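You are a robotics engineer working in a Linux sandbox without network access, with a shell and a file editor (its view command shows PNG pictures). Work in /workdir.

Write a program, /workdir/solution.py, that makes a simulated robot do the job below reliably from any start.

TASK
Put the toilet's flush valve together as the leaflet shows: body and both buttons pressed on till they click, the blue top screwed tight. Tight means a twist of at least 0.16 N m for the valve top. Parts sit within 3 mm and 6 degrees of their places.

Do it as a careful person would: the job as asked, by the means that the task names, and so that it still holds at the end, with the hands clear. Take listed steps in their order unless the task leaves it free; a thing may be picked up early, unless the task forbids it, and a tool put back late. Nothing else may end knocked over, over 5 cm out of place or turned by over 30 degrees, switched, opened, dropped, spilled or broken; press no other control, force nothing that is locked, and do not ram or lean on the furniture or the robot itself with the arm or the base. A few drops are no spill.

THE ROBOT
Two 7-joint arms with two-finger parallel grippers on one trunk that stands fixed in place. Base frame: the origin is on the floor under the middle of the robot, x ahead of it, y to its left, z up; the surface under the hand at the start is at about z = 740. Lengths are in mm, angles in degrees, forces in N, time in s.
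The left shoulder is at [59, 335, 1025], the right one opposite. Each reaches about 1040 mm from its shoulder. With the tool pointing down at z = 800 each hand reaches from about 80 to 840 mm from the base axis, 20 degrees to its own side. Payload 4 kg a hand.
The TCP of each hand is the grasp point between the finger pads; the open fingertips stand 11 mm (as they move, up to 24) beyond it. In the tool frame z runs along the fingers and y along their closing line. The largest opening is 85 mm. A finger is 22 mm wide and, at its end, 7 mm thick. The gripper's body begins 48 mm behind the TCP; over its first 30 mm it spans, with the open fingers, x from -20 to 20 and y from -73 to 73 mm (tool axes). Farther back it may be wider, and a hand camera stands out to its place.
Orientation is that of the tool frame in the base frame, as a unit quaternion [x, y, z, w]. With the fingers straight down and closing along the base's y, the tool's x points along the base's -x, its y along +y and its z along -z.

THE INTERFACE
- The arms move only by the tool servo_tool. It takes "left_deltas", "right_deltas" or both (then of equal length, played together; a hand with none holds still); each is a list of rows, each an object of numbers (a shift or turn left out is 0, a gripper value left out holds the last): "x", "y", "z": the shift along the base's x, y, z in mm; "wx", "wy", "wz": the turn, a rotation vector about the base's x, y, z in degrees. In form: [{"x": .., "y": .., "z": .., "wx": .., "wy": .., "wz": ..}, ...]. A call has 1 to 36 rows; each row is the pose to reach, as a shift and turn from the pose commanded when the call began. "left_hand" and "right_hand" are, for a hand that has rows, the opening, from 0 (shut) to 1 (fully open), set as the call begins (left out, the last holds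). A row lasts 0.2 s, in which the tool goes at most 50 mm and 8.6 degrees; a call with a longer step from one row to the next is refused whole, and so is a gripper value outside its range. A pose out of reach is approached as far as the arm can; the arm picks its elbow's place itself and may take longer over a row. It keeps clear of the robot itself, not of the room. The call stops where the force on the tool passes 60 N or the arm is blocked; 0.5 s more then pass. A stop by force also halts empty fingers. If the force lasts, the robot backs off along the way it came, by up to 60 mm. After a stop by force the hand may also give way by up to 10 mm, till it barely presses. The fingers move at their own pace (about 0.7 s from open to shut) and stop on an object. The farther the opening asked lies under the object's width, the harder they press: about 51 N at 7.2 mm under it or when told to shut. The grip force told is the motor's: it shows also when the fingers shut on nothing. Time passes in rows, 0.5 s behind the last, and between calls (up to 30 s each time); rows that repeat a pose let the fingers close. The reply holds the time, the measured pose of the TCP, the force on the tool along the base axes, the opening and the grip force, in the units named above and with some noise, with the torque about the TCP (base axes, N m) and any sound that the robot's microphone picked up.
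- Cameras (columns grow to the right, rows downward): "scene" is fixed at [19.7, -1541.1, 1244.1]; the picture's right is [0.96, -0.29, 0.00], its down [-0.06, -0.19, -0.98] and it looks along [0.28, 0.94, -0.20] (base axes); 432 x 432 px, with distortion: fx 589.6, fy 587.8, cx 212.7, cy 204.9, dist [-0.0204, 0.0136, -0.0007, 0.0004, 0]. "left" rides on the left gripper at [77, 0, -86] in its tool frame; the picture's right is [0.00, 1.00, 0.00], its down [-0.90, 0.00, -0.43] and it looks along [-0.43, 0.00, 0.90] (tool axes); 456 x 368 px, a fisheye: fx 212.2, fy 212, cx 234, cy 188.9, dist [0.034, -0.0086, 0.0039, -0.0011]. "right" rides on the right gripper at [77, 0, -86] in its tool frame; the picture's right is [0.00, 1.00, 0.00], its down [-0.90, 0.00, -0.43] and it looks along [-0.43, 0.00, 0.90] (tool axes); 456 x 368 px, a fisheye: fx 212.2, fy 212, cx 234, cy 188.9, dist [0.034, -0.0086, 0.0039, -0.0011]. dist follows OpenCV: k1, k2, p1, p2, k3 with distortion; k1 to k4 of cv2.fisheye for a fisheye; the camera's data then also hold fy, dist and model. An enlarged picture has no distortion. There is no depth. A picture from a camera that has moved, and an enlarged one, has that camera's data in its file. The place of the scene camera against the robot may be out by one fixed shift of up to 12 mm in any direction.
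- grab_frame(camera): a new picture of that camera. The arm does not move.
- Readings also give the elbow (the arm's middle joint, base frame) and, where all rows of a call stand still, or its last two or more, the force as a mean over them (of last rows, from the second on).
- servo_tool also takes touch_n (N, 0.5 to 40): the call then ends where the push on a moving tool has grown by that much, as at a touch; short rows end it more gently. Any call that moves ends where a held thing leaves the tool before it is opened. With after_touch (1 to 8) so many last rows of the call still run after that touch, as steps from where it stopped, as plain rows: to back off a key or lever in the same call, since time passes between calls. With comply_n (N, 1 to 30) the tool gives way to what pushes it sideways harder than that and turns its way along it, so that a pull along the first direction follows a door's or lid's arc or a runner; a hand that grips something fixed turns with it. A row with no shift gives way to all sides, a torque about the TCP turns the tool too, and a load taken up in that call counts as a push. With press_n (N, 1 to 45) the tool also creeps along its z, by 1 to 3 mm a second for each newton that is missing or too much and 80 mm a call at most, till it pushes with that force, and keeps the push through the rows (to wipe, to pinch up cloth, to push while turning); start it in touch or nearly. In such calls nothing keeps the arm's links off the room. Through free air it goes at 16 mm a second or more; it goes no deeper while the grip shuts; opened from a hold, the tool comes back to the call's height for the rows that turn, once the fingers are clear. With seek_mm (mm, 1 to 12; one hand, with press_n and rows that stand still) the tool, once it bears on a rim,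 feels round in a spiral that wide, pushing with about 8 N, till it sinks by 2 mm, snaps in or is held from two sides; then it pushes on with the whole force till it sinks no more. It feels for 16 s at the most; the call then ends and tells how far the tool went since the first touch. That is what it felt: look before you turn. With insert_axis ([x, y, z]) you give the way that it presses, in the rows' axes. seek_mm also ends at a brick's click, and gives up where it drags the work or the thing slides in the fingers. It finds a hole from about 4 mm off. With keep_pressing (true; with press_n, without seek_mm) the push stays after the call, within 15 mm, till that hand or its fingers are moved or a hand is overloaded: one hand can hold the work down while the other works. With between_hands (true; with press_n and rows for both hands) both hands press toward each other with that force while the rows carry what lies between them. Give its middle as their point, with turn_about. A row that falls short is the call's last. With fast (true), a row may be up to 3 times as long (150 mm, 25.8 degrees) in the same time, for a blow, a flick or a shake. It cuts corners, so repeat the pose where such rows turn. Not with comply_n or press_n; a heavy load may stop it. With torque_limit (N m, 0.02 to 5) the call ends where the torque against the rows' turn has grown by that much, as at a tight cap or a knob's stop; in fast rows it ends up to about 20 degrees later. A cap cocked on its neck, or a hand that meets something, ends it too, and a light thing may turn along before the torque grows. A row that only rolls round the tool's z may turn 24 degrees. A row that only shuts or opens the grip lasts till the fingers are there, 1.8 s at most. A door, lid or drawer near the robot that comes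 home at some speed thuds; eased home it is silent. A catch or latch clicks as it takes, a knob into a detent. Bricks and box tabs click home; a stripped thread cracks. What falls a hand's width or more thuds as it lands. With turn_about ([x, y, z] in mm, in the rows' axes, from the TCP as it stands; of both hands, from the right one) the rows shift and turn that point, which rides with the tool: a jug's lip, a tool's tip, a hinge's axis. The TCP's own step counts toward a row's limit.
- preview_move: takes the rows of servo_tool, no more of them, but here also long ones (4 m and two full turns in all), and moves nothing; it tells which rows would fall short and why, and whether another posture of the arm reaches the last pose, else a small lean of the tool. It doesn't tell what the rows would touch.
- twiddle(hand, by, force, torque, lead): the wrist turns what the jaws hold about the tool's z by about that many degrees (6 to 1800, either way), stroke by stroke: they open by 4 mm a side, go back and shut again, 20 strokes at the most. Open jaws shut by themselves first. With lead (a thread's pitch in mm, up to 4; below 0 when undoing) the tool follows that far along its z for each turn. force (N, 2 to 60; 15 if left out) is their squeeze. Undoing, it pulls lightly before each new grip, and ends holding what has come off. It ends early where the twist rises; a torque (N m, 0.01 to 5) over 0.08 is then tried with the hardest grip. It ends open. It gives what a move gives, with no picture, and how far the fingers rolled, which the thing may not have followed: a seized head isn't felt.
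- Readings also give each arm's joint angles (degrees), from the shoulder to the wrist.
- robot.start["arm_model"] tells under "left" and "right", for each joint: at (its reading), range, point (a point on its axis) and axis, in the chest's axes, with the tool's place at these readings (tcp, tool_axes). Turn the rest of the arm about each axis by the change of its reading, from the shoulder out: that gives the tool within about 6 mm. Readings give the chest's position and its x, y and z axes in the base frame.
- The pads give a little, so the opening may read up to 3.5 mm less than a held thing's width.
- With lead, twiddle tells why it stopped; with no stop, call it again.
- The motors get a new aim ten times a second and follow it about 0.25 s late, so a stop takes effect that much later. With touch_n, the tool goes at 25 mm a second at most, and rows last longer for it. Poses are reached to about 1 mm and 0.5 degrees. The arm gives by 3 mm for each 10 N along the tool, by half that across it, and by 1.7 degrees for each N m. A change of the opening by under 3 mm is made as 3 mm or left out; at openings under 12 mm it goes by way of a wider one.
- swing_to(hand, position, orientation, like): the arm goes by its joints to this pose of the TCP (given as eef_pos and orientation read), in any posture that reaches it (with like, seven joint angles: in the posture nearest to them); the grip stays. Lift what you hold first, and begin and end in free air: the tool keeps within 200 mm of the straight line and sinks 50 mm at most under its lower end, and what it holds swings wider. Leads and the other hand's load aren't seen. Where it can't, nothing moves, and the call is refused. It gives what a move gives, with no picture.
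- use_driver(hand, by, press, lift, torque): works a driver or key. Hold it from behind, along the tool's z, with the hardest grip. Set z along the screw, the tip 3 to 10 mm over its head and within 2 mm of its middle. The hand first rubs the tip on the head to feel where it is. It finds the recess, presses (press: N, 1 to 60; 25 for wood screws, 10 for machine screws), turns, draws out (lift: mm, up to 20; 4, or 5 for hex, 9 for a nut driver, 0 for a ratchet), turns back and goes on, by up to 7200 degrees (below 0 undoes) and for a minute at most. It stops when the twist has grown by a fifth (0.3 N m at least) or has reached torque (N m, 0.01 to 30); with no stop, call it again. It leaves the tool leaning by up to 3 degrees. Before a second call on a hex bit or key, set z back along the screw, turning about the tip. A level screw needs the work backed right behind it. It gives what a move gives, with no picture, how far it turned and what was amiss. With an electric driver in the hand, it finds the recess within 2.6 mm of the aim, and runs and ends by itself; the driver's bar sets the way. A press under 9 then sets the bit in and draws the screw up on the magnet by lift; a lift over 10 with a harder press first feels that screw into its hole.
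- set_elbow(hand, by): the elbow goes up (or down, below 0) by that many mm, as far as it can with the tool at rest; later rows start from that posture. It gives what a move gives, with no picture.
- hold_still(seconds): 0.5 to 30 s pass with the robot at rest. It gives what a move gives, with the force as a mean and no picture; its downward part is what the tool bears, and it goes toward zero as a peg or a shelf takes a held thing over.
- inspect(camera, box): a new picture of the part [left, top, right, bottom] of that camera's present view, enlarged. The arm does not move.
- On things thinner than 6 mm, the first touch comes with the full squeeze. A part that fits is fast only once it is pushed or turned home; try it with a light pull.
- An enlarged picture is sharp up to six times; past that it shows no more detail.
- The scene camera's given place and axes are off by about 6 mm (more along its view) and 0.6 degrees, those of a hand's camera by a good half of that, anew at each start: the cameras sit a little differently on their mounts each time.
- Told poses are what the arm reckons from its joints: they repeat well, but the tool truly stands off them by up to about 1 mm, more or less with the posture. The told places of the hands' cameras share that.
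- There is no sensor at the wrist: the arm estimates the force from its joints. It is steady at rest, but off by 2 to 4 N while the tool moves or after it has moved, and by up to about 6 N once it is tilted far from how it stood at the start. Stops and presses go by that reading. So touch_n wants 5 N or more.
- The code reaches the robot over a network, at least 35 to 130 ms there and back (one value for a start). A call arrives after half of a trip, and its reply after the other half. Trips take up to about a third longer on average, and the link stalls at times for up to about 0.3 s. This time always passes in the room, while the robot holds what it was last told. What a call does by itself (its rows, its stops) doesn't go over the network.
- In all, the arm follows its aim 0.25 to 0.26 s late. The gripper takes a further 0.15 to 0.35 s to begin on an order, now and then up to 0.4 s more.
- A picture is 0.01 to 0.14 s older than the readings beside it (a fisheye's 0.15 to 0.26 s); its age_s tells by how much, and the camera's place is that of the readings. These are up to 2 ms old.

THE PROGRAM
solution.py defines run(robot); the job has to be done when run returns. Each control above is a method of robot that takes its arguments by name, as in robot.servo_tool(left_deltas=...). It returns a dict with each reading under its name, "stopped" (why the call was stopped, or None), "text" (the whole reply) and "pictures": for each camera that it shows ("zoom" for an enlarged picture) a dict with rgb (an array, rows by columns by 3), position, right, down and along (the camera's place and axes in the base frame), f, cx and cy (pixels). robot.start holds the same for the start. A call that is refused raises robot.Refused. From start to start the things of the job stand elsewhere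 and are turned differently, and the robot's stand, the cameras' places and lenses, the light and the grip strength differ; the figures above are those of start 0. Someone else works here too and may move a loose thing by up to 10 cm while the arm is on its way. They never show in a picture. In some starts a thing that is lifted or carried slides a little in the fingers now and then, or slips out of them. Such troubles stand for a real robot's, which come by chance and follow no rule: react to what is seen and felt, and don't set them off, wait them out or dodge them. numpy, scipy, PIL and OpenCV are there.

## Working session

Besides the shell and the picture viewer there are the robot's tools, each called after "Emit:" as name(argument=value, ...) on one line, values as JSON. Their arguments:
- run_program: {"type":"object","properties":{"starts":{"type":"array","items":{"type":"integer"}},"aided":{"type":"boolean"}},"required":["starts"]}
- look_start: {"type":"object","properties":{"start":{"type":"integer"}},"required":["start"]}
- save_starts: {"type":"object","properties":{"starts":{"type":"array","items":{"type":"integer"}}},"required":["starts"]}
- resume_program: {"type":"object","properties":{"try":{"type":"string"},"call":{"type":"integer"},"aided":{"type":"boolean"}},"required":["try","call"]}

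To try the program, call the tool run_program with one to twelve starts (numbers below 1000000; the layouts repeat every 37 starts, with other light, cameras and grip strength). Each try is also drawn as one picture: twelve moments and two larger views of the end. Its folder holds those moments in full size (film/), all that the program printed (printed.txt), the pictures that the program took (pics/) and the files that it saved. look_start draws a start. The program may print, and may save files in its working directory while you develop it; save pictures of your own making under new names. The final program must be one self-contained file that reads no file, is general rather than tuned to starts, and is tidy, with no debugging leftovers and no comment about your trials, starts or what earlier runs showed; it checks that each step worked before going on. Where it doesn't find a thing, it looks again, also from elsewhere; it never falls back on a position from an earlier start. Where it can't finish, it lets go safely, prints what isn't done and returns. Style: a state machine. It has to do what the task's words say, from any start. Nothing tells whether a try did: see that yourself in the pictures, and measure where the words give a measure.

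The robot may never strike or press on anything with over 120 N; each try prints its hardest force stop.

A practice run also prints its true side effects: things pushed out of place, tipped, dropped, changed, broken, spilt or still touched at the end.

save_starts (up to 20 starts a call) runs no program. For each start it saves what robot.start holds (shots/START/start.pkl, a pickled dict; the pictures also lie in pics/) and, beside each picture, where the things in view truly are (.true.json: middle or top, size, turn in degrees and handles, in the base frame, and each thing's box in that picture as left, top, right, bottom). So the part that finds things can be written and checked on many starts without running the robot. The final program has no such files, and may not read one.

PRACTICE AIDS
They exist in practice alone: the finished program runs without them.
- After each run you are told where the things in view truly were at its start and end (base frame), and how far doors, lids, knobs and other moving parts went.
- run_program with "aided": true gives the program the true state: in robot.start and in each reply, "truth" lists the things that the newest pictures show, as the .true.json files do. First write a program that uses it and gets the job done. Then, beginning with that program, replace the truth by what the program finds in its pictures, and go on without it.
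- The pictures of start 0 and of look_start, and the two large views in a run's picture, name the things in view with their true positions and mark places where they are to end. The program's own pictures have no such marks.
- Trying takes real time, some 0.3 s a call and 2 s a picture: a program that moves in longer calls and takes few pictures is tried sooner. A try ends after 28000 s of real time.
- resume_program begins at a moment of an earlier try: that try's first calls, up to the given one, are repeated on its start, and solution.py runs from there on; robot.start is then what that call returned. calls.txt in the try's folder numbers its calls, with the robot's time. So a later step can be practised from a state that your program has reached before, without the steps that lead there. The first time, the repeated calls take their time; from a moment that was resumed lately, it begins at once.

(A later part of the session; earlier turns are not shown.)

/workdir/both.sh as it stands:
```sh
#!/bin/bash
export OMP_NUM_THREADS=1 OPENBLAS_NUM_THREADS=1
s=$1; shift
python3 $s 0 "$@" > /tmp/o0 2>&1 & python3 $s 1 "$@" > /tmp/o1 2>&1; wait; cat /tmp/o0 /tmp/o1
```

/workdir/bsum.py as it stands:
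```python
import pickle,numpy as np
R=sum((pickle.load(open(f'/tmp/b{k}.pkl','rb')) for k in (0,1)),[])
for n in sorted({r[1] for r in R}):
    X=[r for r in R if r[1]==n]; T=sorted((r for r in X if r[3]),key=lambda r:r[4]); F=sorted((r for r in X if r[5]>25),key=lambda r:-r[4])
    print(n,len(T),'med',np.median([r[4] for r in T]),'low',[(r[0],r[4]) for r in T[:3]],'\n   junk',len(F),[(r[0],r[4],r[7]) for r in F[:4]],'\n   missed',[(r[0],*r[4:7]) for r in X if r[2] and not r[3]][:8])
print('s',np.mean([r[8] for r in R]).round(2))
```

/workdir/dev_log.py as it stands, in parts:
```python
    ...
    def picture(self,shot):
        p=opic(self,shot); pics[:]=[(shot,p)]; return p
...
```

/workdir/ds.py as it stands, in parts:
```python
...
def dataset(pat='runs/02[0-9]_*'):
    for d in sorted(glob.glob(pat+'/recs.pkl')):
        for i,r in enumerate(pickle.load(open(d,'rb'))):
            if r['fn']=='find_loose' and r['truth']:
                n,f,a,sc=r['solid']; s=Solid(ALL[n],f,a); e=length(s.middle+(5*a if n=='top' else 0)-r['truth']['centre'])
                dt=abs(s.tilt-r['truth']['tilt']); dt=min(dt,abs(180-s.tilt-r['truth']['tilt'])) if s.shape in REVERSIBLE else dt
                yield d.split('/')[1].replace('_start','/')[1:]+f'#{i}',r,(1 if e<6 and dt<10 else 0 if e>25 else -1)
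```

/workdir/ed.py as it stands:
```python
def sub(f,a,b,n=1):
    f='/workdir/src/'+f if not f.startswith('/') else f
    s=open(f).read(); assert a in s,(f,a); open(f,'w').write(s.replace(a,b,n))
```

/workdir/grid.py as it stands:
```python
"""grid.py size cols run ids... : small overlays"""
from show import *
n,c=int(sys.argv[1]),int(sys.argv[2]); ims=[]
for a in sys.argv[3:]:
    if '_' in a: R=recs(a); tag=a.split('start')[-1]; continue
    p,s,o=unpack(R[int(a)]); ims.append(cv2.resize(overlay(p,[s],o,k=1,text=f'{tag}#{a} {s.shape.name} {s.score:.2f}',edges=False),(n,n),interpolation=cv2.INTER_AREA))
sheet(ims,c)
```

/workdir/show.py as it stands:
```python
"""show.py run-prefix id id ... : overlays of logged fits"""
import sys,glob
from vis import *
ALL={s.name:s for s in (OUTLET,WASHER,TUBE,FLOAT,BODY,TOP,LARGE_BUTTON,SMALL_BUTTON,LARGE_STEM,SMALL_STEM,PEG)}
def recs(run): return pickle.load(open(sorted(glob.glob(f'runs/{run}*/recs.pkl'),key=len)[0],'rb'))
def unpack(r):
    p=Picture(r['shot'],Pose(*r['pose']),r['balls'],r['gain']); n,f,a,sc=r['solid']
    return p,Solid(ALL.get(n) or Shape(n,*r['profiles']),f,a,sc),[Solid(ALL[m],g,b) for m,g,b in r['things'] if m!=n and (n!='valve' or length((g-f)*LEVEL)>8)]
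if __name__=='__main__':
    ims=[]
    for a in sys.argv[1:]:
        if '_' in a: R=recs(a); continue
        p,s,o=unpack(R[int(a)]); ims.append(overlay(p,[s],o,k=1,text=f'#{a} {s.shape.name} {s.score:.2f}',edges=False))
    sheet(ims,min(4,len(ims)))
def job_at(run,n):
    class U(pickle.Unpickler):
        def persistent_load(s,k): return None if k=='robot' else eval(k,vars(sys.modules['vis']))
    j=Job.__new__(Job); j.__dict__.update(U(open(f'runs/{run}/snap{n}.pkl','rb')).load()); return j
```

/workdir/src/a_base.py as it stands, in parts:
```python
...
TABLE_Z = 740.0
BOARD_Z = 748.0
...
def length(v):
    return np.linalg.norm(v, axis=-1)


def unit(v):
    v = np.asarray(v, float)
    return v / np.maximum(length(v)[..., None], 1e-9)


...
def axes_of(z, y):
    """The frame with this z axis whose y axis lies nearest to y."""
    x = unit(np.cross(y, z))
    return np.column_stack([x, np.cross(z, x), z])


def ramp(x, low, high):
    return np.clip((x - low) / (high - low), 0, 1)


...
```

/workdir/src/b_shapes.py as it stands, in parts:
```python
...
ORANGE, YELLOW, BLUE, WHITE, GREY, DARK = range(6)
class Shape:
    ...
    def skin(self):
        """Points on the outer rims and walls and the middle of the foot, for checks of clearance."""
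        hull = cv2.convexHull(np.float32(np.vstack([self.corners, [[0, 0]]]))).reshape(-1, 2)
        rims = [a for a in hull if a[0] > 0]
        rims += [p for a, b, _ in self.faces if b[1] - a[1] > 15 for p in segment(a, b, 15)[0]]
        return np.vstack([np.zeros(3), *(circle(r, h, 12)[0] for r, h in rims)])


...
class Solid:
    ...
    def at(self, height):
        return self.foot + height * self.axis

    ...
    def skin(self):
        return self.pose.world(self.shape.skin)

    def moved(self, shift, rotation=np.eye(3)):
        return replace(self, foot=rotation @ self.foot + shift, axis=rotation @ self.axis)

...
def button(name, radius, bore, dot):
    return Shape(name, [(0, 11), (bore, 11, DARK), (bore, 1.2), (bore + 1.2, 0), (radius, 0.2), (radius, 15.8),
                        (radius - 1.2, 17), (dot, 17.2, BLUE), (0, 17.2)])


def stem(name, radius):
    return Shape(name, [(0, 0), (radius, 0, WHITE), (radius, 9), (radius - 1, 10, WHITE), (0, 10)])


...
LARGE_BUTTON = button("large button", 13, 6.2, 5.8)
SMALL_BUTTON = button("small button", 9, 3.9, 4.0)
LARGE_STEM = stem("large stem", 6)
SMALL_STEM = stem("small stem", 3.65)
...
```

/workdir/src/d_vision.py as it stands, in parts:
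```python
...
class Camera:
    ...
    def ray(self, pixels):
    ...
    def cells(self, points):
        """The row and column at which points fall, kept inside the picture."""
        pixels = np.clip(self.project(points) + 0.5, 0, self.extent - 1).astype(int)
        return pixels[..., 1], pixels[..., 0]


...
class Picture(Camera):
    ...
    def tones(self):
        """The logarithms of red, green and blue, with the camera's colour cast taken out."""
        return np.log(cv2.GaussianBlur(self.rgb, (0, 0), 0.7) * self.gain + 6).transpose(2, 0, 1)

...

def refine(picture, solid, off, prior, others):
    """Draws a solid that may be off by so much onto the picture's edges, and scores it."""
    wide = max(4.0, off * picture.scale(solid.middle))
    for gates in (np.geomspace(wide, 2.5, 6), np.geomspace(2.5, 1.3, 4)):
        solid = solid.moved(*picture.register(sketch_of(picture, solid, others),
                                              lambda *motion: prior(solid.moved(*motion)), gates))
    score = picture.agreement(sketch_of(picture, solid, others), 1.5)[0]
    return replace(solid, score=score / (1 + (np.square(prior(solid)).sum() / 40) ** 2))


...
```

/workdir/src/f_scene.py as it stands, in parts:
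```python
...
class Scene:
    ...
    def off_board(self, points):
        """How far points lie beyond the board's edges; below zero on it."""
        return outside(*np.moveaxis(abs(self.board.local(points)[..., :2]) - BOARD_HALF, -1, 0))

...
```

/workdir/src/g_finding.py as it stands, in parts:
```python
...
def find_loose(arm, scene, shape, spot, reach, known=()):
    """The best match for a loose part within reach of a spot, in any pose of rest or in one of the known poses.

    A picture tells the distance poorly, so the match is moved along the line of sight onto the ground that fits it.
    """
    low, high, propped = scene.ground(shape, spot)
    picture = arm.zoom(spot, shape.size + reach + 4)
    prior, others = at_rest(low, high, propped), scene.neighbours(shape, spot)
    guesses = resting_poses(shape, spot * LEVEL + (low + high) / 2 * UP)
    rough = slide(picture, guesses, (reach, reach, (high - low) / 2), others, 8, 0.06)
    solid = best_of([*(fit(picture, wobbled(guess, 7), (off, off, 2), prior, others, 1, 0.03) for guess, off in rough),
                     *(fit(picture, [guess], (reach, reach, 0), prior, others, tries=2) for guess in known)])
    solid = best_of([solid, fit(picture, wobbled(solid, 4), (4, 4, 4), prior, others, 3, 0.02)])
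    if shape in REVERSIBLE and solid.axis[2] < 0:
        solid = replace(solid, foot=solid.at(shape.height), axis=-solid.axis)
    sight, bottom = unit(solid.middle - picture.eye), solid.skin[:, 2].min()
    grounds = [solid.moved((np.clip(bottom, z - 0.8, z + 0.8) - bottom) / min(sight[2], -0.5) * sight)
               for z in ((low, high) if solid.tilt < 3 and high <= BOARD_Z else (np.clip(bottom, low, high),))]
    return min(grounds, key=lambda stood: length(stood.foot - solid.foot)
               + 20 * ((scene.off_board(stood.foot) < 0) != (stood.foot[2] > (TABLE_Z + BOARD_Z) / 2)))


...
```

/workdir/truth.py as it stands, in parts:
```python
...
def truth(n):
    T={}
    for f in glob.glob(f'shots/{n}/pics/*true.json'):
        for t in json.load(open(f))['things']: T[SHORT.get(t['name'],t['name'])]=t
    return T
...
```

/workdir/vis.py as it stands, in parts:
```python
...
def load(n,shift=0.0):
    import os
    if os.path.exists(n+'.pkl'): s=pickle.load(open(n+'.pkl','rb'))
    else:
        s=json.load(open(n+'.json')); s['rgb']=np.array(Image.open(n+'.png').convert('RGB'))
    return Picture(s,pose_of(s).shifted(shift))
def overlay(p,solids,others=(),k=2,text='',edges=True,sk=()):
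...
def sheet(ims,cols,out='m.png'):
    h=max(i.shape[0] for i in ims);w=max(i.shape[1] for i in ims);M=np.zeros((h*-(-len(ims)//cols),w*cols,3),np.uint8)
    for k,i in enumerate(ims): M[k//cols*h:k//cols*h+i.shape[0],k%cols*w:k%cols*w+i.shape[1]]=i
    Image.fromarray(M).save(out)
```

View /workdir/m.png

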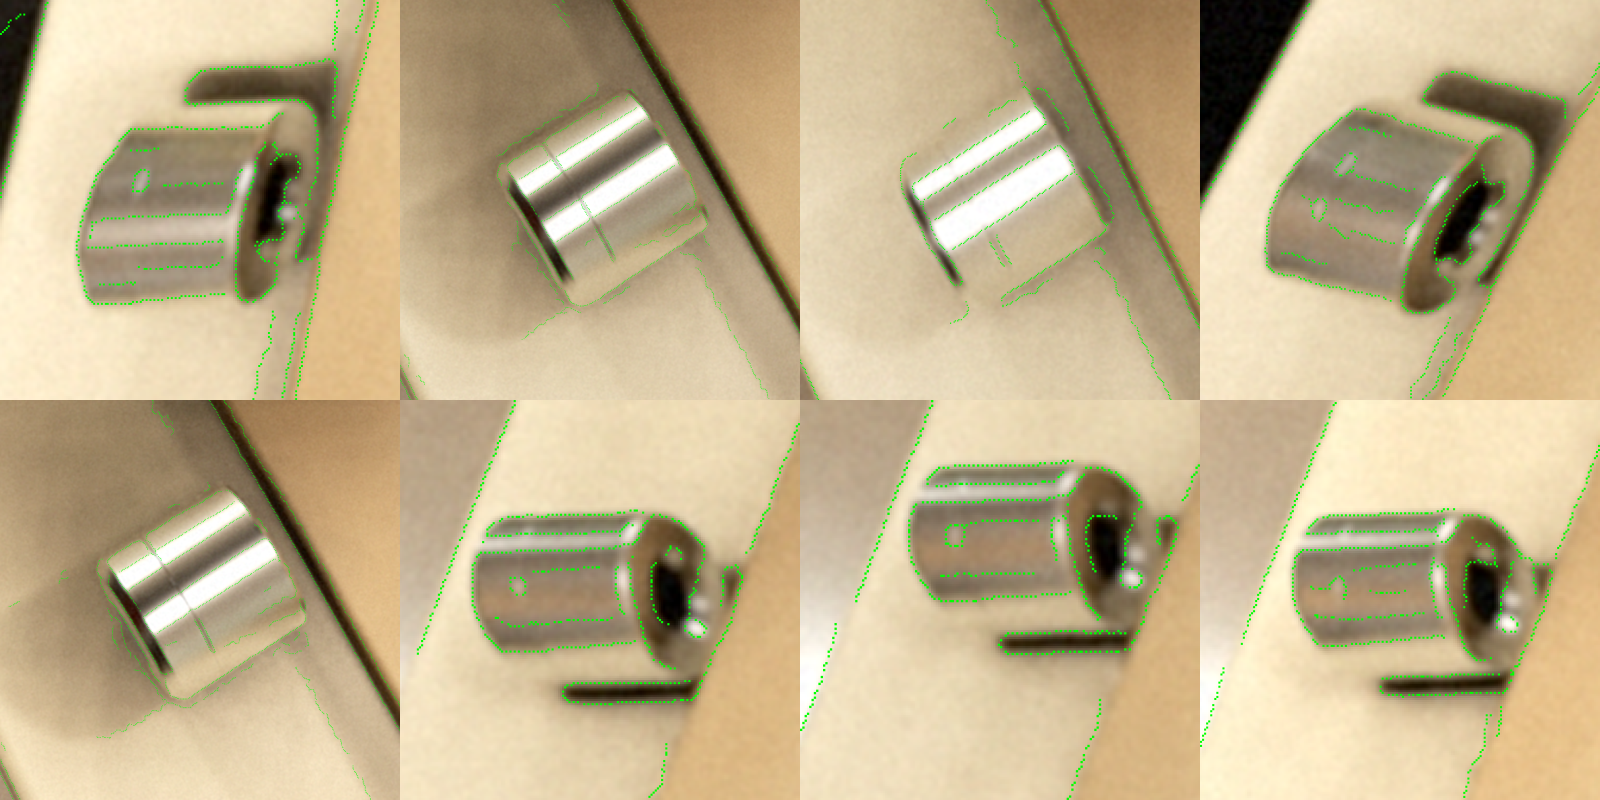

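```bash
cd /workdir && cat ds.py; cat lg.py dev_log.py; wc -l runs/033_start3001/log.txt; grep -n "small button" runs/033_start3001/log.txt | cut -c1-170 | sed -n 1,90p
```

```text
from show import *
def dataset(pat='runs/02[0-9]_*'):
    for d in sorted(glob.glob(pat+'/recs.pkl')):
        for i,r in enumerate(pickle.load(open(d,'rb'))):
            if r['fn']=='find_loose' and r['truth']:
                n,f,a,sc=r['solid']; s=Solid(ALL[n],f,a); e=length(s.middle+(5*a if n=='top' else 0)-r['truth']['centre'])
                dt=abs(s.tilt-r['truth']['tilt']); dt=min(dt,abs(180-s.tilt-r['truth']['tilt'])) if s.shape in REVERSIBLE else dt
                yield d.split('/')[1].replace('_start','/')[1:]+f'#{i}',r,(1 if e<6 and dt<10 else 0 if e>25 else -1)
"""lg.py run [before] [after]: log lines round the setbacks"""
import sys,glob
b,a=(int(x) for x in (sys.argv[2:]+['5','2'])[:2]) if len(sys.argv)>3 else (5,2)
for f in sorted(glob.glob(f'runs/{sys.argv[1]}*/log.txt')):
    L=[l.rstrip().replace('    servo_tool','  ').replace('upright ','')[:150] for l in open(f)]
    hit=[i for i,l in enumerate(L) if '!!' in l or 'Traceback' in l or 'thud' in l or 'crack' in l or l.startswith('SEARCH') or 'limit' in l]
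    print('==',f.split('/')[1],L[-1],[l for l in L if 'cpu' in l][-1].split()[-1]); last=-1
    for i,l in enumerate(L):
        if any(-a<=h-i<=b for h in hit):
            if i>last+1 and last>0: print('   ...')
            print(l); last=i


def run(robot):
    import pickle, time, traceback, os
    G=globals(); log=open('log.txt','w'); T={}; clock=[0.0]; recs=[]
    NAMES={'outlet':'valve outlet','washer':'outlet washer','tube':'lift tube','float':'ring float','body':'valve body','top':'valve top','large button':'large flush button','small button':'small flush button'}
    def say(*a): print(*a,file=log,flush=True)
    def r1(v,n=1): return str(np.round(v,n).tolist()).replace(' ','')
    class Proxy:
        start=robot.start; Refused=robot.Refused
        def __getattr__(s,name):
            def call(**k):
                r=getattr(robot,name)(**k)
                for t in r.get('truth') or []: T[t['name']]=t
                clock[0]=r.get('time_s',clock[0])
                extra=[l[:110] for l in r['text'].splitlines() if l.startswith(('heard','fingers rolled','strokes','stopped:'))]
                if name=='preview_move' and 'fall short' in r['text']: extra=[r['text'][:300]]
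                h='left' if 'left_deltas' in k or k.get('hand')=='left' else 'right'
                if r.get('stopped') or extra or name=='swing_to' or h+'_hand' in k and r[h+'_grasp_force']>2:
                    say(f'    {name} {h[0]}',str(r.get('stopped') or '').split('): ')[-1].replace('the force on the tool changed by as much as','touch')[:30],*extra,*( [r1(r[h+'_eef_pos']),'F',r1(r[h+'_wrist_force'],0),'op',r[h+'_opening'],r[h+'_grasp_force']] if h+'_eef_pos' in r else []))
                return r
            return call
    def wrap(name):
        f=G[name]
        def g(*a,**k):
            t0=time.process_time(); res=f(*a,**k)
            for s in (res if isinstance(res,tuple) else [res]):
                if name=='find_load': s=a[0].pose.place(s)
                t=T.get(NAMES.get(s.shape.name)); e=''
                if s.shape.name=='valve' and 'valve outlet' in T: e='err '+r1(s.foot+36*s.axis-np.array(T['valve outlet']['centre']))
                if t: e='err '+r1(s.middle+(5*s.axis if s.shape is TOP else 0)-np.array(t['centre']))+f" tilt {s.tilt:.1f}/{t['tilt']}"
                say(f'  #{len(recs)} {name[5:]} {s.shape.name} {s.score:.2f} {r1(s.middle,0)} {e}')
                p=pics[-1]; recs.append(dict(shot=p[0],pose=(p[1].pose.point,p[1].pose.frame),balls=p[1].balls,gain=p[1].gain,solid=(s.shape.name,s.foot,s.axis,s.score),truth=t,profiles=s.shape.profiles,
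                    things=[(o.shape.name,o.foot,o.axis) for o in job.things.values()]+[(o.shape.name,o.foot,o.axis) for o in [a_.pose.place(a_.held) for a_ in job.arms if a_.held is not None]],fn=name))
            return res
        G[name]=g
    pics=[]; opic=Arm.picture
    def picture(self,shot):
        p=opic(self,shot); pics[:]=[(shot,p)]; return p
    Arm.picture=picture
    for n in ('find_loose','find_upright','find_load'): wrap(n)
    job=Job(Proxy()); snaps=[]
    def snap():
        class P(pickle.Pickler):
            def persistent_id(s,o):
                if isinstance(o,Proxy): return 'robot'
                if isinstance(o,(Shape,type)) and not (isinstance(o,type) and o.__module__!=Job.__module__):
                    for k,v in G.items():
                        if v is o: return k
                if isinstance(o,Part): return 'LOOSE_BODY' if o is LOOSE_BODY else f'PARTS[{PARTS.index(o)}]'
                if isinstance(o,State): return f'State.{o.name}'
            def reducer_override(s,o):
                return (blank,(type(o),),dict(o.__dict__)) if type(o).__module__==Job.__module__ and not isinstance(o,type) and hasattr(o,'__dict__') and not callable(o) else NotImplemented
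        import copyreg; blank=copyreg.__newobj__
        try: P(open(f'snap{len(snaps)}.pkl','wb')).dump({k:v for k,v in job.__dict__.items() if not callable(v)})
        except Exception as e: say('nosnap',e)
        snaps.append(0); return len(snaps)-1
    for st in State:
        def make(f,st):
            def g():
                say(f'{st.name} {job.part.shape.name if job.todo else ""} t={clock[0]:.0f} cpu={time.process_time():.0f}',
                    f'{job.plan.arm.name} lean {job.plan.grip.lean} h {job.plan.grip.height} d {job.plan.grip.depth}' if st is State.PICK else '')
                try:
                    res=f()
                    if res is State.SET_DOWN: snap()
                    return res
                except (Setback,robot.Refused) as e: say('  !!',e,'snap',snap()); raise
                finally:
                    if st is State.SURVEY and job.scene: say('  mounts',[(round(a.mount_score,2),r1(a.mount_error),r1(a.gain,2)) for a in job.arms],'board',r1(job.scene.board.point),'leaf',r1(job.scene.leaflet.point,0),T.get('flush valve board',{}).get('centre'))
            return g
        setattr(job,st.name.lower(),make(getattr(job,st.name.lower()),st))
    try: job.run()
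    except Exception:
        say(traceback.format_exc()); print(traceback.format_exc().splitlines()[-1])
    say('end t',clock[0])
    pickle.dump(recs,open('recs.pkl','wb'))
554 runs/033_start3001/log.txt
17:  #15 loose small button 0.31 [729.0,314.0,750.0] err [430.7,182.4,0.6] tilt 86.8/90
18:  #16 loose small button 0.30 [299.0,136.0,749.0] err [0.7,4.2,-0.3] tilt 86.5/90
19:  #17 loose small button 0.28 [443.0,131.0,758.0] err [145.1,-0.8,8.8] tilt 89.4/90
20:  #18 loose small button 0.39 [451.0,140.0,757.0] err [153.1,8.1,8.1] tilt 88.8/90
25:  #22 loose small button 0.26 [265.0,50.0,749.0] err [-33.1,-82.4,0.3] tilt 90.7/90
26:  #23 loose small button 0.21 [266.0,51.0,750.0] err [-32.2,-81.3,0.9] tilt 93.3/90
27:  #24 loose small button 0.24 [264.0,-39.0,749.0] err [-33.6,-171.1,-0.5] tilt 92.1/90
28:  #25 loose small button 0.31 [301.0,126.0,757.0] err [3.0,-5.8,8.4] tilt 87.4/90
108:CHOOSE small button t=358 cpu=52 
109:SEARCH small button t=358 cpu=52 
110:  #59 loose small button 0.00 [436.0,125.0,757.0] err [137.7,-7.2,7.6] tilt 0.0/90
111:  #60 loose small button 0.22 [264.0,0.0,750.0] err [-34.2,-131.6,0.8] tilt 90.1/90
112:  #61 loose small button 0.17 [391.0,237.0,758.0] err [93.0,105.0,8.9] tilt 89.2/90
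113:  #62 loose small button 0.29 [267.0,66.0,748.0] err [-31.0,-66.1,-0.8] tilt 90.0/90
114:  #63 loose small button 0.19 [253.0,81.0,749.0] err [-45.0,-51.4,0.2] tilt 88.1/90
115:  #64 loose small button 0.24 [253.0,80.0,750.0] err [-44.9,-52.0,1.4] tilt 84.8/90
116:  #65 loose small button 0.18 [267.0,-5.0,748.0] err [-30.6,-137.1,-0.8] tilt 90.3/90
117:  #66 loose small button 0.43 [304.0,131.0,758.0] err [6.0,-0.9,9.1] tilt 88.1/90
118:  #67 loose small button 0.18 [391.0,237.0,758.0] err [92.9,105.1,9.0] tilt 92.0/90
119:  #68 loose small button 0.24 [364.0,310.0,757.0] err [66.1,178.1,7.7] tilt 0.4/90
120:  #69 loose small button 0.39 [299.0,133.0,748.0] err [0.7,1.3,-0.7] tilt 91.0/90
121:  #70 loose small button 0.28 [264.0,115.0,750.0] err [-33.6,-16.9,0.6] tilt 87.1/90
122:  #71 loose small button 0.22 [307.0,334.0,752.0] err [8.6,201.6,3.2] tilt 179.8/90
123:  #72 loose small button 0.22 [387.0,235.0,757.0] err [88.5,102.6,7.7] tilt 88.9/90
124:  #73 loose small button 0.36 [299.0,134.0,748.0] err [1.3,2.2,-0.7] tilt 89.4/90
125:  #74 loose small button 0.27 [249.0,116.0,749.0] err [-48.7,-15.8,0.1] tilt 87.0/90
126:  #75 loose small button 0.17 [611.0,195.0,758.0] err [312.8,63.2,9.0] tilt 85.3/90
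127:  #76 loose small button 0.23 [474.0,307.0,757.0] err [175.8,174.6,7.6] tilt 0.2/90
128:  #77 loose small button 0.27 [396.0,234.0,758.0] err [97.8,101.6,9.0] tilt 84.6/90
129:  #78 loose small button 0.25 [510.0,382.0,749.0] err [211.6,249.9,0.0] tilt 89.6/90
130:  #79 loose small button 0.15 [508.0,384.0,753.0] err [209.7,252.1,4.1] tilt 90.0/90
131:  #80 loose small button 0.23 [390.0,241.0,756.0] err [92.2,108.8,7.3] tilt 90.9/90
132:  #81 loose small button 0.40 [298.0,136.0,749.0] err [0.1,3.9,-0.3] tilt 86.7/90
133:  #82 loose small button 0.26 [667.0,151.0,750.0] err [369.1,19.0,0.9] tilt 83.5/90
134:  #83 loose small button 0.17 [280.0,403.0,749.0] err [-17.9,270.6,-0.3] tilt 179.6/90
135:  #84 loose small button 0.20 [235.0,-46.0,749.0] err [-63.3,-177.8,0.4] tilt 87.4/90
136:  #85 loose small button 0.37 [267.0,-102.0,748.0] err [-31.0,-233.7,-0.8] tilt 89.7/90
137:  #86 loose small button 0.50 [251.0,-101.0,750.0] err [-47.4,-233.4,1.0] tilt 88.7/90
138:  #87 loose small button 0.48 [251.0,-102.0,750.0] err [-47.5,-233.5,0.9] tilt 89.0/90
139:  #88 loose small button 0.30 [242.0,-92.0,750.0] err [-55.8,-224.1,0.8] tilt 89.8/90
140:  #89 loose small button 0.27 [261.0,124.0,749.0] err [-36.9,-8.3,-0.1] tilt 89.6/90
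141:  #90 loose small button 0.24 [261.0,124.0,749.0] err [-36.6,-8.3,-0.3] tilt 89.7/90
142:  #91 loose small button 0.48 [298.0,135.0,748.0] err [-0.2,2.9,-0.8] tilt 89.7/90
143:  #92 loose small button 0.19 [264.0,177.0,748.0] err [-34.3,44.8,-0.8] tilt 90.2/90
144:  #93 loose small button 0.44 [297.0,133.0,756.0] err [-0.6,0.5,6.6] tilt 92.5/90
145:  #94 loose small button 0.19 [732.0,278.0,749.0] err [434.4,145.7,0.1] tilt 90.3/90
146:  #95 loose small button 0.12 [432.0,439.0,750.0] err [134.0,306.5,0.6] tilt 86.3/90
147:  #96 loose small button 0.17 [736.0,268.0,749.0] err [438.2,136.1,0.4] tilt 87.9/90
148:  #97 loose small button 0.31 [729.0,290.0,750.0] err [431.0,157.7,1.0] tilt 88.8/90
149:  #98 loose small button 0.30 [248.0,-36.0,750.0] err [-50.5,-167.6,0.9] tilt 90.8/90
150:  #99 loose small button 0.48 [301.0,126.0,758.0] err [3.2,-6.1,8.9] tilt 89.7/90
151:  #100 loose small button 0.25 [246.0,-101.0,749.0] err [-51.6,-232.7,-0.0] tilt 92.4/90
152:  #101 loose small button 0.20 [263.0,-81.0,748.0] err [-34.6,-212.5,-0.6] tilt 89.7/90
153:  #102 loose small button 0.41 [299.0,132.0,749.0] err [0.7,0.5,-0.2] tilt 88.3/90
154:  #103 loose small button 0.17 [298.0,128.0,749.0] err [-0.4,-3.7,-0.2] tilt 88.7/90
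155:  #104 loose small button 0.31 [300.0,135.0,749.0] err [1.7,3.3,-0.3] tilt 86.8/90
156:  #105 loose small button 0.22 [309.0,125.0,761.0] err [10.6,-7.2,11.7] tilt 31.5/90
157:  #106 loose small button 0.18 [271.0,83.0,750.0] err [-26.7,-49.4,1.4] tilt 78.4/90
158:  #107 loose small button 0.15 [262.0,-56.0,749.0] err [-35.6,-188.1,-0.4] tilt 179.4/90
159:  #108 loose small button 0.18 [266.0,-38.0,750.0] err [-31.9,-170.5,0.7] tilt 90.2/90
160:  #109 loose small button 0.15 [265.0,-59.0,749.0] err [-33.0,-191.4,0.2] tilt 91.1/90
161:  #110 loose small button 0.24 [264.0,-37.0,749.0] err [-34.1,-169.5,-0.0] tilt 90.3/90
162:  #111 loose small button 0.28 [330.0,392.0,751.0] err [31.5,260.4,2.3] tilt 88.7/90
163:  #112 loose small button 0.25 [387.0,244.0,758.0] err [88.8,112.2,8.7] tilt 92.4/90
164:  #113 loose small button 0.27 [595.0,385.0,749.0] err [297.3,253.4,0.3] tilt 87.6/90
165:  #114 loose small button 0.26 [386.0,244.0,758.0] err [88.2,112.3,8.8] tilt 90.2/90
166:  #115 loose small button 0.28 [327.0,389.0,754.0] err [28.9,257.5,5.2] tilt 79.8/90
167:  #116 loose small button 0.25 [259.0,-110.0,748.0] err [-38.7,-241.6,-0.6] tilt 89.9/90
168:  #117 loose small button 0.24 [244.0,-64.0,750.0] err [-53.8,-195.5,1.0] tilt 91.6/90
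169:  #118 loose small button 0.23 [241.0,-130.0,749.0] err [-57.2,-262.2,0.1] tilt 93.1/90
170:  #119 loose small button 0.27 [307.0,-154.0,749.0] err [9.2,-285.6,0.2] tilt 88.4/90
171:  #120 loose small button 0.25 [313.0,-151.0,754.0] err [14.8,-282.6,4.7] tilt 90.5/90
172:  #121 loose small button 0.21 [258.0,300.0,749.0] err [-40.1,168.2,-0.5] tilt 91.9/90
173:  #122 loose small button 0.22 [261.0,302.0,749.0] err [-36.8,170.2,-0.1] tilt 90.9/90
174:  #123 loose small button 0.19 [258.0,230.0,750.0] err [-40.3,97.7,0.7] tilt 90.7/90
175:  #124 loose small button 0.35 [325.0,391.0,750.0] err [27.4,259.3,1.2] tilt 79.9/90
176:  #125 loose small button 0.28 [326.0,389.0,751.0] err [28.1,257.1,1.5] tilt 90.8/90
178:  #126 loose small button 0.32 [583.0,-160.0,754.0] err [284.6,-291.6,4.9] tilt 89.3/90
179:  #127 loose small button 0.33 [584.0,-158.0,755.0] err [286.1,-290.1,6.4] tilt 84.2/90
180:  #128 loose small button 0.00 [644.0,-241.0,749.0] err [345.9,-372.6,-0.4] tilt 0.0/90
181:  #129 loose small button 0.37 [711.0,-121.0,750.0] err [413.3,-253.4,0.6] tilt 86.1/90
182:  #130 loose small button 0.34 [586.0,-155.0,758.0] err [288.1,-287.2,9.2] tilt 87.4/90
183:CHOOSE small button t=518 cpu=124 
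184:CHECK small button t=518 cpu=124 
188:CHOOSE small button t=525 cpu=125 
189:PICK small button t=525 cpu=128 right lean 75 h 11 d 4
190:  #134 loose small button 0.27 [589.0,-159.0,749.0] err [291.3,-291.0,-0.2] tilt 90.6/90
192:RECOVER small button t=536 cpu=130 
193:CHOOSE small button t=540 cpu=130 
194:SEARCH small button t=540 cpu=130 
```

```bash
cd /workdir && cat truth.py; python3 - <<'E'
from truth import *
import inspect
for n in range(32):
    try: T=truth(n)
    except Exception as e: print(n,e); break
    print(n,[(k.split()[0],[round(x) for x in T[k]['centre']],T[k]['tilt']) for k in T if 'button' in k])
E
```

```text
import json,glob,numpy as np,pickle
SHORT={'valve outlet':'outlet','outlet washer':'washer','lift tube':'tube','ring float':'float','valve body':'body','valve top':'top','large flush button':'large button','small flush button':'small button','flush valve board':'board','flush valve leaflet':'leaflet'}
def truth(n):
    T={}
    for f in glob.glob(f'shots/{n}/pics/*true.json'):
        for t in json.load(open(f))['things']: T[SHORT.get(t['name'],t['name'])]=t
    return T
def start(n): return pickle.load(open(f'shots/{n}/start.pkl','rb'))
if __name__=='__main__':
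  for n in range(20):
    T=truth(n);b=T['board'];l=T.get('leaflet',dict(yaw=np.nan,size=0));a=np.radians(b['yaw']+90);R=np.array([[np.cos(a),np.sin(a)],[-np.sin(a),np.cos(a)]])
    f=lambda k:(R@(np.array(T[k]['centre'][:2])-b['centre'][:2])).round().astype(int).tolist() if k in T else None
    print(n,b['centre'][:2],b['yaw'],'leaf',f('leaflet'),l['yaw']-b['yaw'],*[f'{k[:3]}{f(k)}'+(f"/{T[k]['tilt']}" if k in T and T[k]['tilt'] else '') for k in ['outlet','washer','float','tube','body','top','large button','small button']],[k for k in T if k not in SHORT.values()])
0 [('large', [497, -178, 756], 0), ('small', [584, -150, 756], 0)]
1 [('large', [696, -213, 756], 0), ('small', [552, 30, 756], 0)]
2 [('large', [432, 14, 756], 0), ('small', [645, -38, 756], 0)]
3 [('large', [341, -105, 749], 0), ('small', [436, 49, 756], 0)]
4 [('large', [298, -117, 754], 32), ('small', [298, 132, 749], 90)]
5 [('large', [377, -300, 756], 0), ('small', [565, -154, 756], 0)]
6 [('large', [400, -104, 756], 0), ('small', [385, -6, 756], 0)]
7 [('large', [553, 182, 757], 0), ('small', [395, -188, 749], 90)]
8 [('large', [453, -133, 756], 0), ('small', [370, -237, 756], 0)]
9 [('large', [384, -65, 749], 0), ('small', [452, -326, 749], 0)]
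10 [('large', [461, 106, 756], 0), ('small', [525, 24, 756], 0)]
11 [('large', [370, -88, 756], 0), ('small', [513, 77, 756], 0)]
12 [('large', [339, 4, 756], 0), ('small', [384, 161, 757], 0)]
13 [('large', [357, -13, 753], 23), ('small', [618, -253, 756], 0)]
14 [('large', [333, -143, 756], 0), ('small', [503, 95, 756], 0)]
15 [('large', [558, -97, 756], 0), ('small', [368, 30, 756], 0)]
16 [('large', [644, -126, 756], 0), ('small', [805, 44, 756], 0)]
17 [('large', [523, -43, 756], 0), ('small', [493, -121, 756], 0)]
18 [('large', [596, -191, 756], 0), ('small', [607, 105, 756], 0)]
19 [('large', [308, 81, 756], 0), ('small', [435, -184, 756], 0)]
20 [('large', [350, 86, 756], 0), ('small', [457, 2, 756], 0)]
21 [('large', [333, -42, 756], 0), ('small', [525, -187, 756], 0)]
22 [('large', [295, -96, 756], 0), ('small', [493, -118, 756], 0)]
23 [('large', [381, 166, 756], 0), ('small', [418, 24, 756], 0)]
24 [('large', [455, -164, 756], 0), ('small', [301, 125, 757], 0)]
25 [('large', [633, -170, 756], 0), ('small', [373, -215, 756], 0)]
26 [('large', [656, -101, 754], 30), ('small', [604, -133, 756], 0)]
27 [('large', [348, -109, 756], 0), ('small', [510, -300, 756], 0)]
28 [('large', [530, 7, 756], 0), ('small', [584, -138, 756], 0)]
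29 [('large', [283, -248, 756], 0), ('small', [407, -241, 756], 0)]
30 [('large', [545, -266, 756], 0), ('small', [411, -70, 756], 0)]
31 [('large', [322, -147, 756], 0), ('small', [317, -36, 756], 0)]
```

```bash
cd /workdir && sed -i "s#runs/02\[0-9\]_\*#runs/0[23][0-9]_*#" ds.py && ls -d runs/0[23]*/recs.pkl | wc -l; time ./both.sh bench.py small large; python3 bsum.py; nproc
```

```text
53
large button 65 med 0.75 low [('25/55#78', 0.3), ('25/55#74', 0.36), ('25/55#76', 0.36)] 
   junk 60 [('33/35#97', 0.42, 42), ('25/55#10', 0.39, 6), ('26/92#6', 0.39, 8), ('20/4#9', 0.38, 194)] 
   missed [('21/12#8', 0.25, 7, 87), ('24/12#12', 0.2, 7, 92), ('33/35#22', 0.27, 8, 43)]
small button 91 med 0.66 low [('33/3001#16', 0.25), ('33/3001#442', 0.26), ('21/10#101', 0.27)] 
   junk 283 [('33/3001#87', 0.48, 53), ('33/3001#85', 0.47, 53), ('33/3001#296', 0.47, 53), ('21/19#110', 0.46, 39)] 
   missed [('21/18#6', 0.24, 2, 91), ('24/9#20', 0.25, 5, 166), ('25/41#17', 0.24, 10, 91), ('26/92#11', 0.22, 2, 91), ('33/3001#66', 0.43, 11, 88), ('33/3001#351', 0.41, 11, 88), ('33/5013#11', 0.22, 3, 90), ('20/4#16', 0.51, 10, 87)]
s 0.93
2
real	4m11.577s
user	7m45.788s
sys	0m14.966s
```

```bash
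cd /workdir && python3 grid.py 300 5 033_start3001 85 86 87 298 313 127 129 124 18 296 021_start19 110 025_start55 74 78 020_start4 16 021_start10 101
```

```text
(no output)
```

View /workdir/m.png

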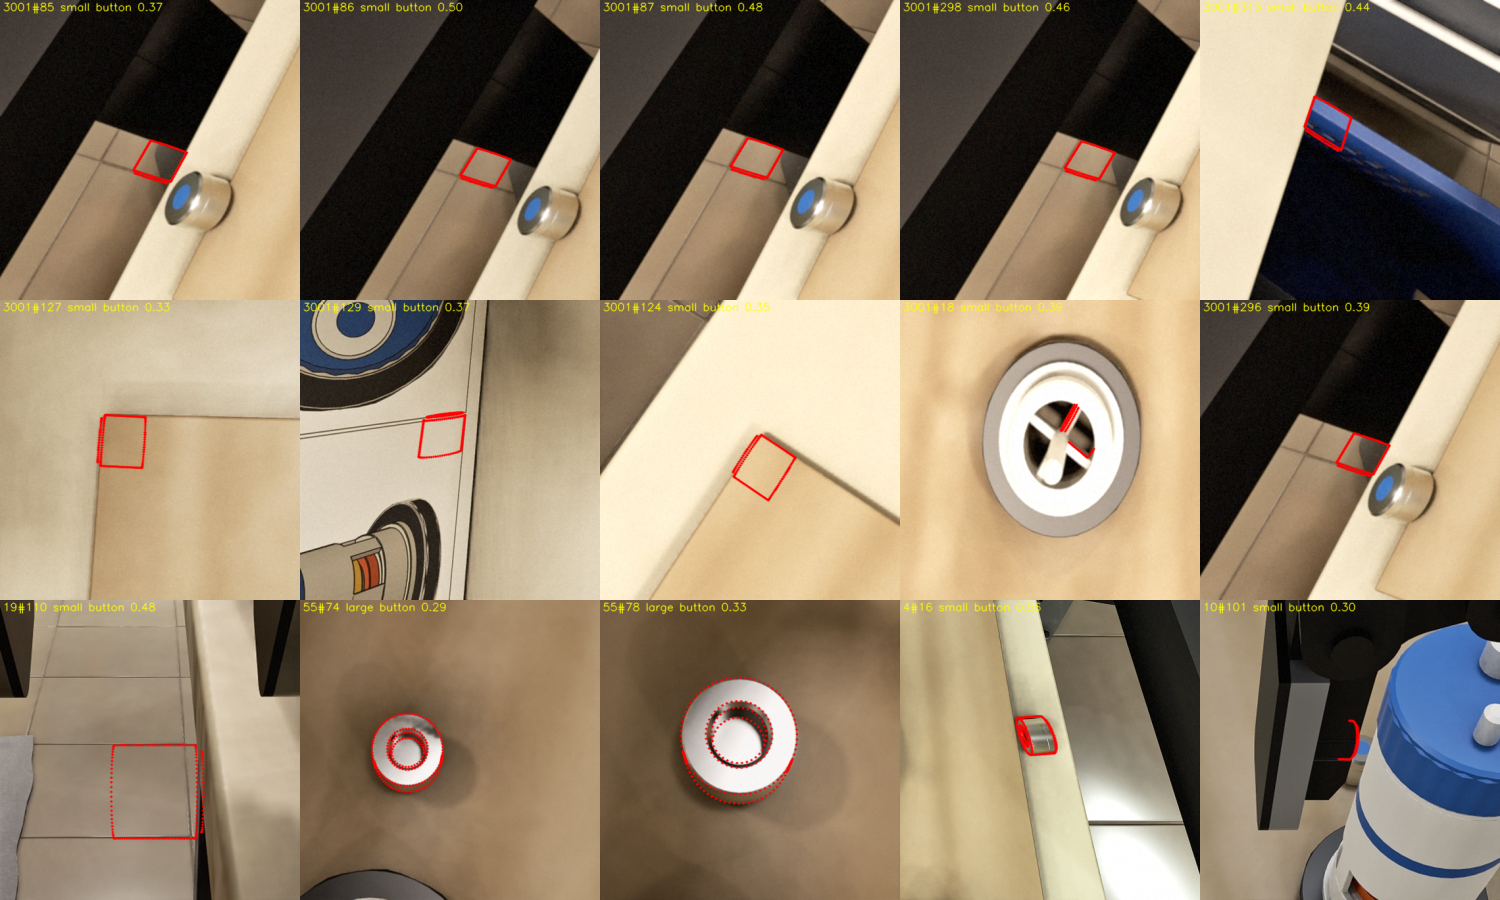

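```bash
cd /workdir && cat > t26.py <<'E'
from ds import *
rows=[]
for tag,r,lab in dataset():
    if 'button' not in r['solid'][0] or lab<0: continue
    p,s,o=unpack(r)
    if not 60<s.tilt<120 or (lab==0 and s.score<.28): continue
    sh=s.shape; v=unit(p.eye-s.middle); side=unit(np.cross(s.axis,v)); up=np.cross(side,s.axis)
    a=np.arcsin(np.linspace(-.8,.8,17)); hs=np.linspace(3,13,4)
    P=s.foot+hs[:,None,None]*s.axis+sh.radius*(np.cos(a)[:,None]*up+np.sin(a)[:,None]*side)
    t=p.tones[(slice(None),*p.cells(P))]   # 3,4,17
    g=t[1]; prof=np.median(g,0); chroma=np.median(t[0]-t[2])
    # outside beyond ends
    Q=s.foot+np.array([-9,26])[:,None,None]*s.axis+sh.radius*(np.cos(a)[:,None]*up+np.sin(a)[:,None]*side)
    go=p.tones[(1,*p.cells(Q))]
    rows.append((lab,tag,round(s.score,2),round(float(prof.std()),2),round(float(np.abs(np.diff(prof)).sum()),2),round(float(chroma),2),round(float(np.percentile(t[0]-t[2],20)),2),int(np.exp(prof.max())),round(float(np.abs(go-prof).mean(1).min()),2)))
for lab in (1,0):
    X=[r for r in rows if r[0]==lab]; print(lab,len(X))
    A=np.array([r[2:] for r in X]); print(np.percentile(A,[5,25,50,75,95],axis=0).round(2))
for r in sorted([r for r in rows if r[0]==1],key=lambda r:r[3])[:8]: print(r)
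for r in sorted([r for r in rows if r[0]==0],key=lambda r:-r[2])[:14]: print(r)
E
python3 t26.py
```

```text
1 46
[[2.7000e-01 1.3000e-01 1.3400e+00 1.7000e-01 1.0000e-02 1.3000e+02
  1.8000e-01]
 [3.8000e-01 2.0000e-01 2.2600e+00 1.9000e-01 6.0000e-02 1.4725e+02
  2.7000e-01]
 [4.4000e-01 3.3000e-01 2.9700e+00 2.9000e-01 1.2000e-01 2.3450e+02
  3.0000e-01]
 [5.0000e-01 3.6000e-01 3.6600e+00 3.1000e-01 2.5000e-01 2.5100e+02
  3.7000e-01]
 [6.8000e-01 7.6000e-01 5.7700e+00 3.8000e-01 3.3000e-01 2.5500e+02
  6.1000e-01]]
0 254
[[ 2.8000e-01  1.0000e-02  1.1000e-01 -6.1000e-01 -1.3500e+00  2.2300e+01
   2.0000e-02]
 [ 3.0000e-01  4.0000e-02  2.5000e-01  1.5000e-01  9.0000e-02  5.8250e+01
   1.3000e-01]
 [ 3.2000e-01  1.0000e-01  6.8000e-01  3.1000e-01  2.8000e-01  9.5000e+01
   3.2000e-01]
 [ 3.5000e-01  2.3000e-01  1.3100e+00  4.5000e-01  3.7000e-01  1.4500e+02
   8.0000e-01]
 [ 4.3000e-01  5.3000e-01  2.8300e+00  6.1000e-01  5.8000e-01  2.2515e+02
   1.5300e+00]]
(1, '20/4#72', np.float64(0.29), 0.1, 0.92, 0.08, 0.02, 148, 0.1)
(1, '20/4#12', np.float64(0.3), 0.12, 1.74, 0.2, 0.15, 127, 0.45)
(1, '33/3001#81', np.float64(0.4), 0.12, 1.3, 0.36, 0.31, 172, 0.33)
(1, '25/44#22', np.float64(0.35), 0.17, 2.74, 0.31, 0.26, 129, 0.29)
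(1, '25/44#23', np.float64(0.46), 0.17, 2.72, 0.29, 0.24, 133, 0.31)
(1, '25/44#24', np.float64(0.37), 0.17, 2.56, 0.3, 0.25, 133, 0.31)
(1, '33/3001#103', np.float64(0.17), 0.17, 1.47, 0.41, 0.35, 177, 0.38)
(1, '25/44#21', np.float64(0.35), 0.18, 2.71, 0.3, 0.25, 135, 0.28)
(0, '21/18#5', np.float64(0.61), 0.02, 0.22, 0.33, 0.32, 78, 0.72)
(0, '21/18#94', np.float64(0.58), 0.23, 0.88, -0.73, -0.76, 118, 0.15)
(0, '21/19#85', np.float64(0.58), 0.04, 0.25, 0.37, 0.35, 57, 0.59)
(0, '21/18#85', np.float64(0.56), 0.02, 0.25, 0.26, 0.24, 72, 0.63)
(0, '21/10#10', np.float64(0.51), 0.22, 0.7, -0.11, -0.2, 31, 0.12)
(0, '33/3001#86', np.float64(0.5), 0.02, 0.19, 0.47, 0.46, 125, 0.05)
(0, '21/19#110', np.float64(0.48), 0.06, 0.18, 0.3, 0.28, 129, 0.05)
(0, '33/3001#87', np.float64(0.48), 0.02, 0.15, 0.46, 0.45, 138, 0.06)
(0, '21/7#11', np.float64(0.46), 0.15, 0.83, 0.36, 0.35, 71, 0.68)
(0, '33/3001#298', np.float64(0.46), 0.03, 0.2, 0.46, 0.45, 142, 0.06)
(0, '33/3001#313', np.float64(0.44), 0.04, 0.33, -0.6, -1.34, 76, 1.77)
(0, '21/10#78', np.float64(0.43), 0.04, 0.28, -0.76, -1.64, 56, 1.8)
(0, '21/10#94', np.float64(0.43), 0.09, 1.03, -0.06, -0.13, 19, 0.24)
(0, '24/8#17', np.float64(0.43), 0.13, 1.16, 0.13, 0.11, 156, 0.58)
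```

```bash
cd /workdir
cp /tmp/b0.pkl /tmp/b0_old.pkl; cp /tmp/b1.pkl /tmp/b1_old.pkl
python3 - <<'E'
from ed import sub
sub('b_shapes.py','(bore, 11, DARK), (bore, 1.2)','(bore, 11), (bore, 1.2)')
sub('b_shapes.py','LARGE_STEM = stem(','BUTTONS = (LARGE_BUTTON, SMALL_BUTTON)\nLARGE_STEM = stem(')
sub('d_vision.py','''def refine(picture''','''def sheen(picture, solid):
    """A factor for a match. A lying button mirrors the room in streaks along its axis, as tiles and corners do not."""
    if solid.shape not in BUTTONS or abs(solid.axis[2]) > 0.5:
        return 1.0
    facing, side, axis = axes_of(solid.axis, np.cross(solid.axis, picture.eye - solid.foot)).T
    arc = np.array([np.sqrt(1 - off ** 2) * facing + off * side for off in np.linspace(-0.8, 0.8, 17)])
    spots = np.array([solid.at(height) + solid.shape.radius * arc for height in (3, 6, 10, 13)])
    streaks = np.median(picture.tones[1][picture.cells(spots)], axis=0)
    return 0.4 + ramp(abs(np.diff(streaks)).sum() - np.ptp(streaks), 0.2, 1.2)


def refine(picture''')
sub('d_vision.py','others), 1.5)[0]\n    return replace(solid, score','others), 1.5)[0] * sheen(picture, solid)\n    return replace(solid, score')
sub('g_finding.py','''    grounds = [solid.moved((np.clip(bottom, z - 0.8, z + 0.8) - bottom) / min(sight[2], -0.5) * sight)
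               for z in ((low, high) if solid.tilt < 3 and high <= BOARD_Z else (np.clip(bottom, low, high),))]
    return min(grounds, key=lambda stood: length(stood.foot - solid.foot)
               + 20 * ((scene.off_board(stood.foot) < 0) != (stood.foot[2] > (TABLE_Z + BOARD_Z) / 2)))''',
'''    unpropped = high <= BOARD_Z and min(abs(solid.tilt - level) for level in (0, 90, 180)) < 3
    grounds = [solid.moved((np.clip(bottom, z - 0.8, z + 0.8) - bottom) / min(sight[2], -0.5) * sight)
               for z in ((low, high) if unpropped else (np.clip(bottom, low, high),))]
    return min(grounds, key=lambda stood: length(stood.foot - solid.foot)
               + 20 * ((scene.off_board(stood.middle) < 0) != (stood.skin[:, 2].min() > (TABLE_Z + BOARD_Z) / 2)))''')
E
grep -n "def axes_of" -A8 src/a_base.py; ./both.sh bench.py small large; python3 bsum.py
```

```text
70:def axes_of(z, y):
71-    """The frame with this z axis whose y axis lies nearest to y."""
72-    x = unit(np.cross(y, z))
73-    return np.column_stack([x, np.cross(z, x), z])
74-
75-
76-def ramp(x, low, high):
77-    return np.clip((x - low) / (high - low), 0, 1)
78-
large button 66 med 0.75 low [('24/12#12', 0.17), ('25/55#78', 0.33), ('25/55#74', 0.36)] 
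   junk 60 [('25/55#10', 0.43, 10), ('20/5#24', 0.35, -91), ('21/18#82', 0.35, 18), ('21/12#10', 0.34, 63)] 
   missed [('21/12#8', 0.17, 7, 180), ('33/35#22', 0.35, 6, 87)]
small button 101 med 0.68 low [('20/4#12', 0.14), ('21/10#101', 0.27), ('24/9#84', 0.29)] 
   junk 280 [('33/3001#18', 0.53, -140), ('21/10#60', 0.45, 190), ('33/4012#17', 0.44, -41), ('21/10#78', 0.43, 116)] 
   missed [('21/18#6', 0.21, 1, 180), ('24/9#20', 0.25, 5, 165), ('26/92#11', 0.22, 1, 179), ('33/5013#11', 0.24, 2, 179), ('24/9#23', 0.35, 47, 89), ('25/55#12', 0.21, 1, 179), ('33/35#15', 0.23, 6, 34)]
s 0.94
```

```bash
cd /workdir && cat > refit.py <<'E'
"""refit.py size cols run ids...: refits logged loose pictures and draws them"""
from show import *
def refit(run,r):
    sc=job_at(run,0).scene; p,s,o=unpack(r); sh=s.shape; sc.things={x.shape:x for x in o}
    v=p.ray(p.extent/2.); spot=p.eye+v*(748+min(sh.height/2,20)-p.eye[2])/v[2]; close=length(spot-p.eye)<230
    if close: spot=p.eye+v*length(s.middle-p.eye)
    class A: zoom=lambda *a:p
    return p,find_loose(A(),sc,sh,spot,12 if close else .8*sh.size+6,[s] if close else []),o
if __name__=='__main__':
    n,c=int(sys.argv[1]),int(sys.argv[2]); ims=[]
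    for a in sys.argv[3:]:
        if '_' in a: R=recs(a); run=a; tag=a.split('start')[-1]; continue
        p,s,o=refit(run,R[int(a)]); ims.append(cv2.resize(overlay(p,[s],o,k=1,text=f'{tag}#{a} {s.shape.name} {s.score:.2f} {s.tilt:.0f}',edges=False),(n,n),interpolation=cv2.INTER_AREA))
    sheet(ims,c)
E
python3 refit.py 300 5 025_start55 78 74 12 10 024_start12 12 021_start18 6 026_start92 11 033_start5013 11 033_start3001 18 033_start4012 17 020_start4 12 024_start9 84 20 021_start10 60 033_start35 22; python3 - <<'E'
import pickle
R=sum((pickle.load(open(f'/tmp/b{k}.pkl','rb')) for k in (0,1)),[])
print(sorted((r[4],r[0]) for r in R if r[3] and 60<r[6]<120))
E
```

```text
[(0.14, '20/4#12'), (0.46, '33/3001#81'), (0.49, '33/3001#268'), (0.5, '20/4#74'), (0.5, '33/3001#351'), (0.5, '33/3001#73'), (0.51, '20/4#13'), (0.54, '33/3001#99'), (0.55, '25/44#63'), (0.55, '33/3001#66'), (0.56, '33/3001#16'), (0.57, '25/41#17'), (0.57, '33/3001#102'), (0.57, '33/3001#69'), (0.58, '20/4#16'), (0.59, '25/41#10'), (0.59, '26/78#20'), (0.6, '33/3001#25'), (0.6, '33/3001#442'), (0.61, '33/3001#105'), (0.61, '33/3001#154'), (0.62, '20/4#57'), (0.63, '25/55#82'), (0.63, '33/3001#104'), (0.63, '33/3001#93'), (0.64, '20/4#64'), (0.64, '20/4#72'), (0.64, '20/4#73'), (0.64, '25/44#56'), (0.64, '33/3001#214'), (0.65, '20/4#61'), (0.65, '25/44#21'), (0.65, '25/44#23'), (0.65, '25/44#24'), (0.66, '20/4#55'), (0.66, '21/7#16'), (0.67, '20/4#53'), (0.67, '20/4#69'), (0.67, '21/7#17'), (0.67, '25/44#22'), (0.67, '33/3001#91'), (0.7, '20/4#65'), (0.7, '26/78#57'), (0.71, '20/4#52'), (0.71, '25/41#51'), (0.71, '25/55#81'), (0.72, '21/7#55'), (0.72, '25/41#58'), (0.74, '20/4#63'), (0.78, '20/4#77'), (1.05, '20/4#68')]
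```

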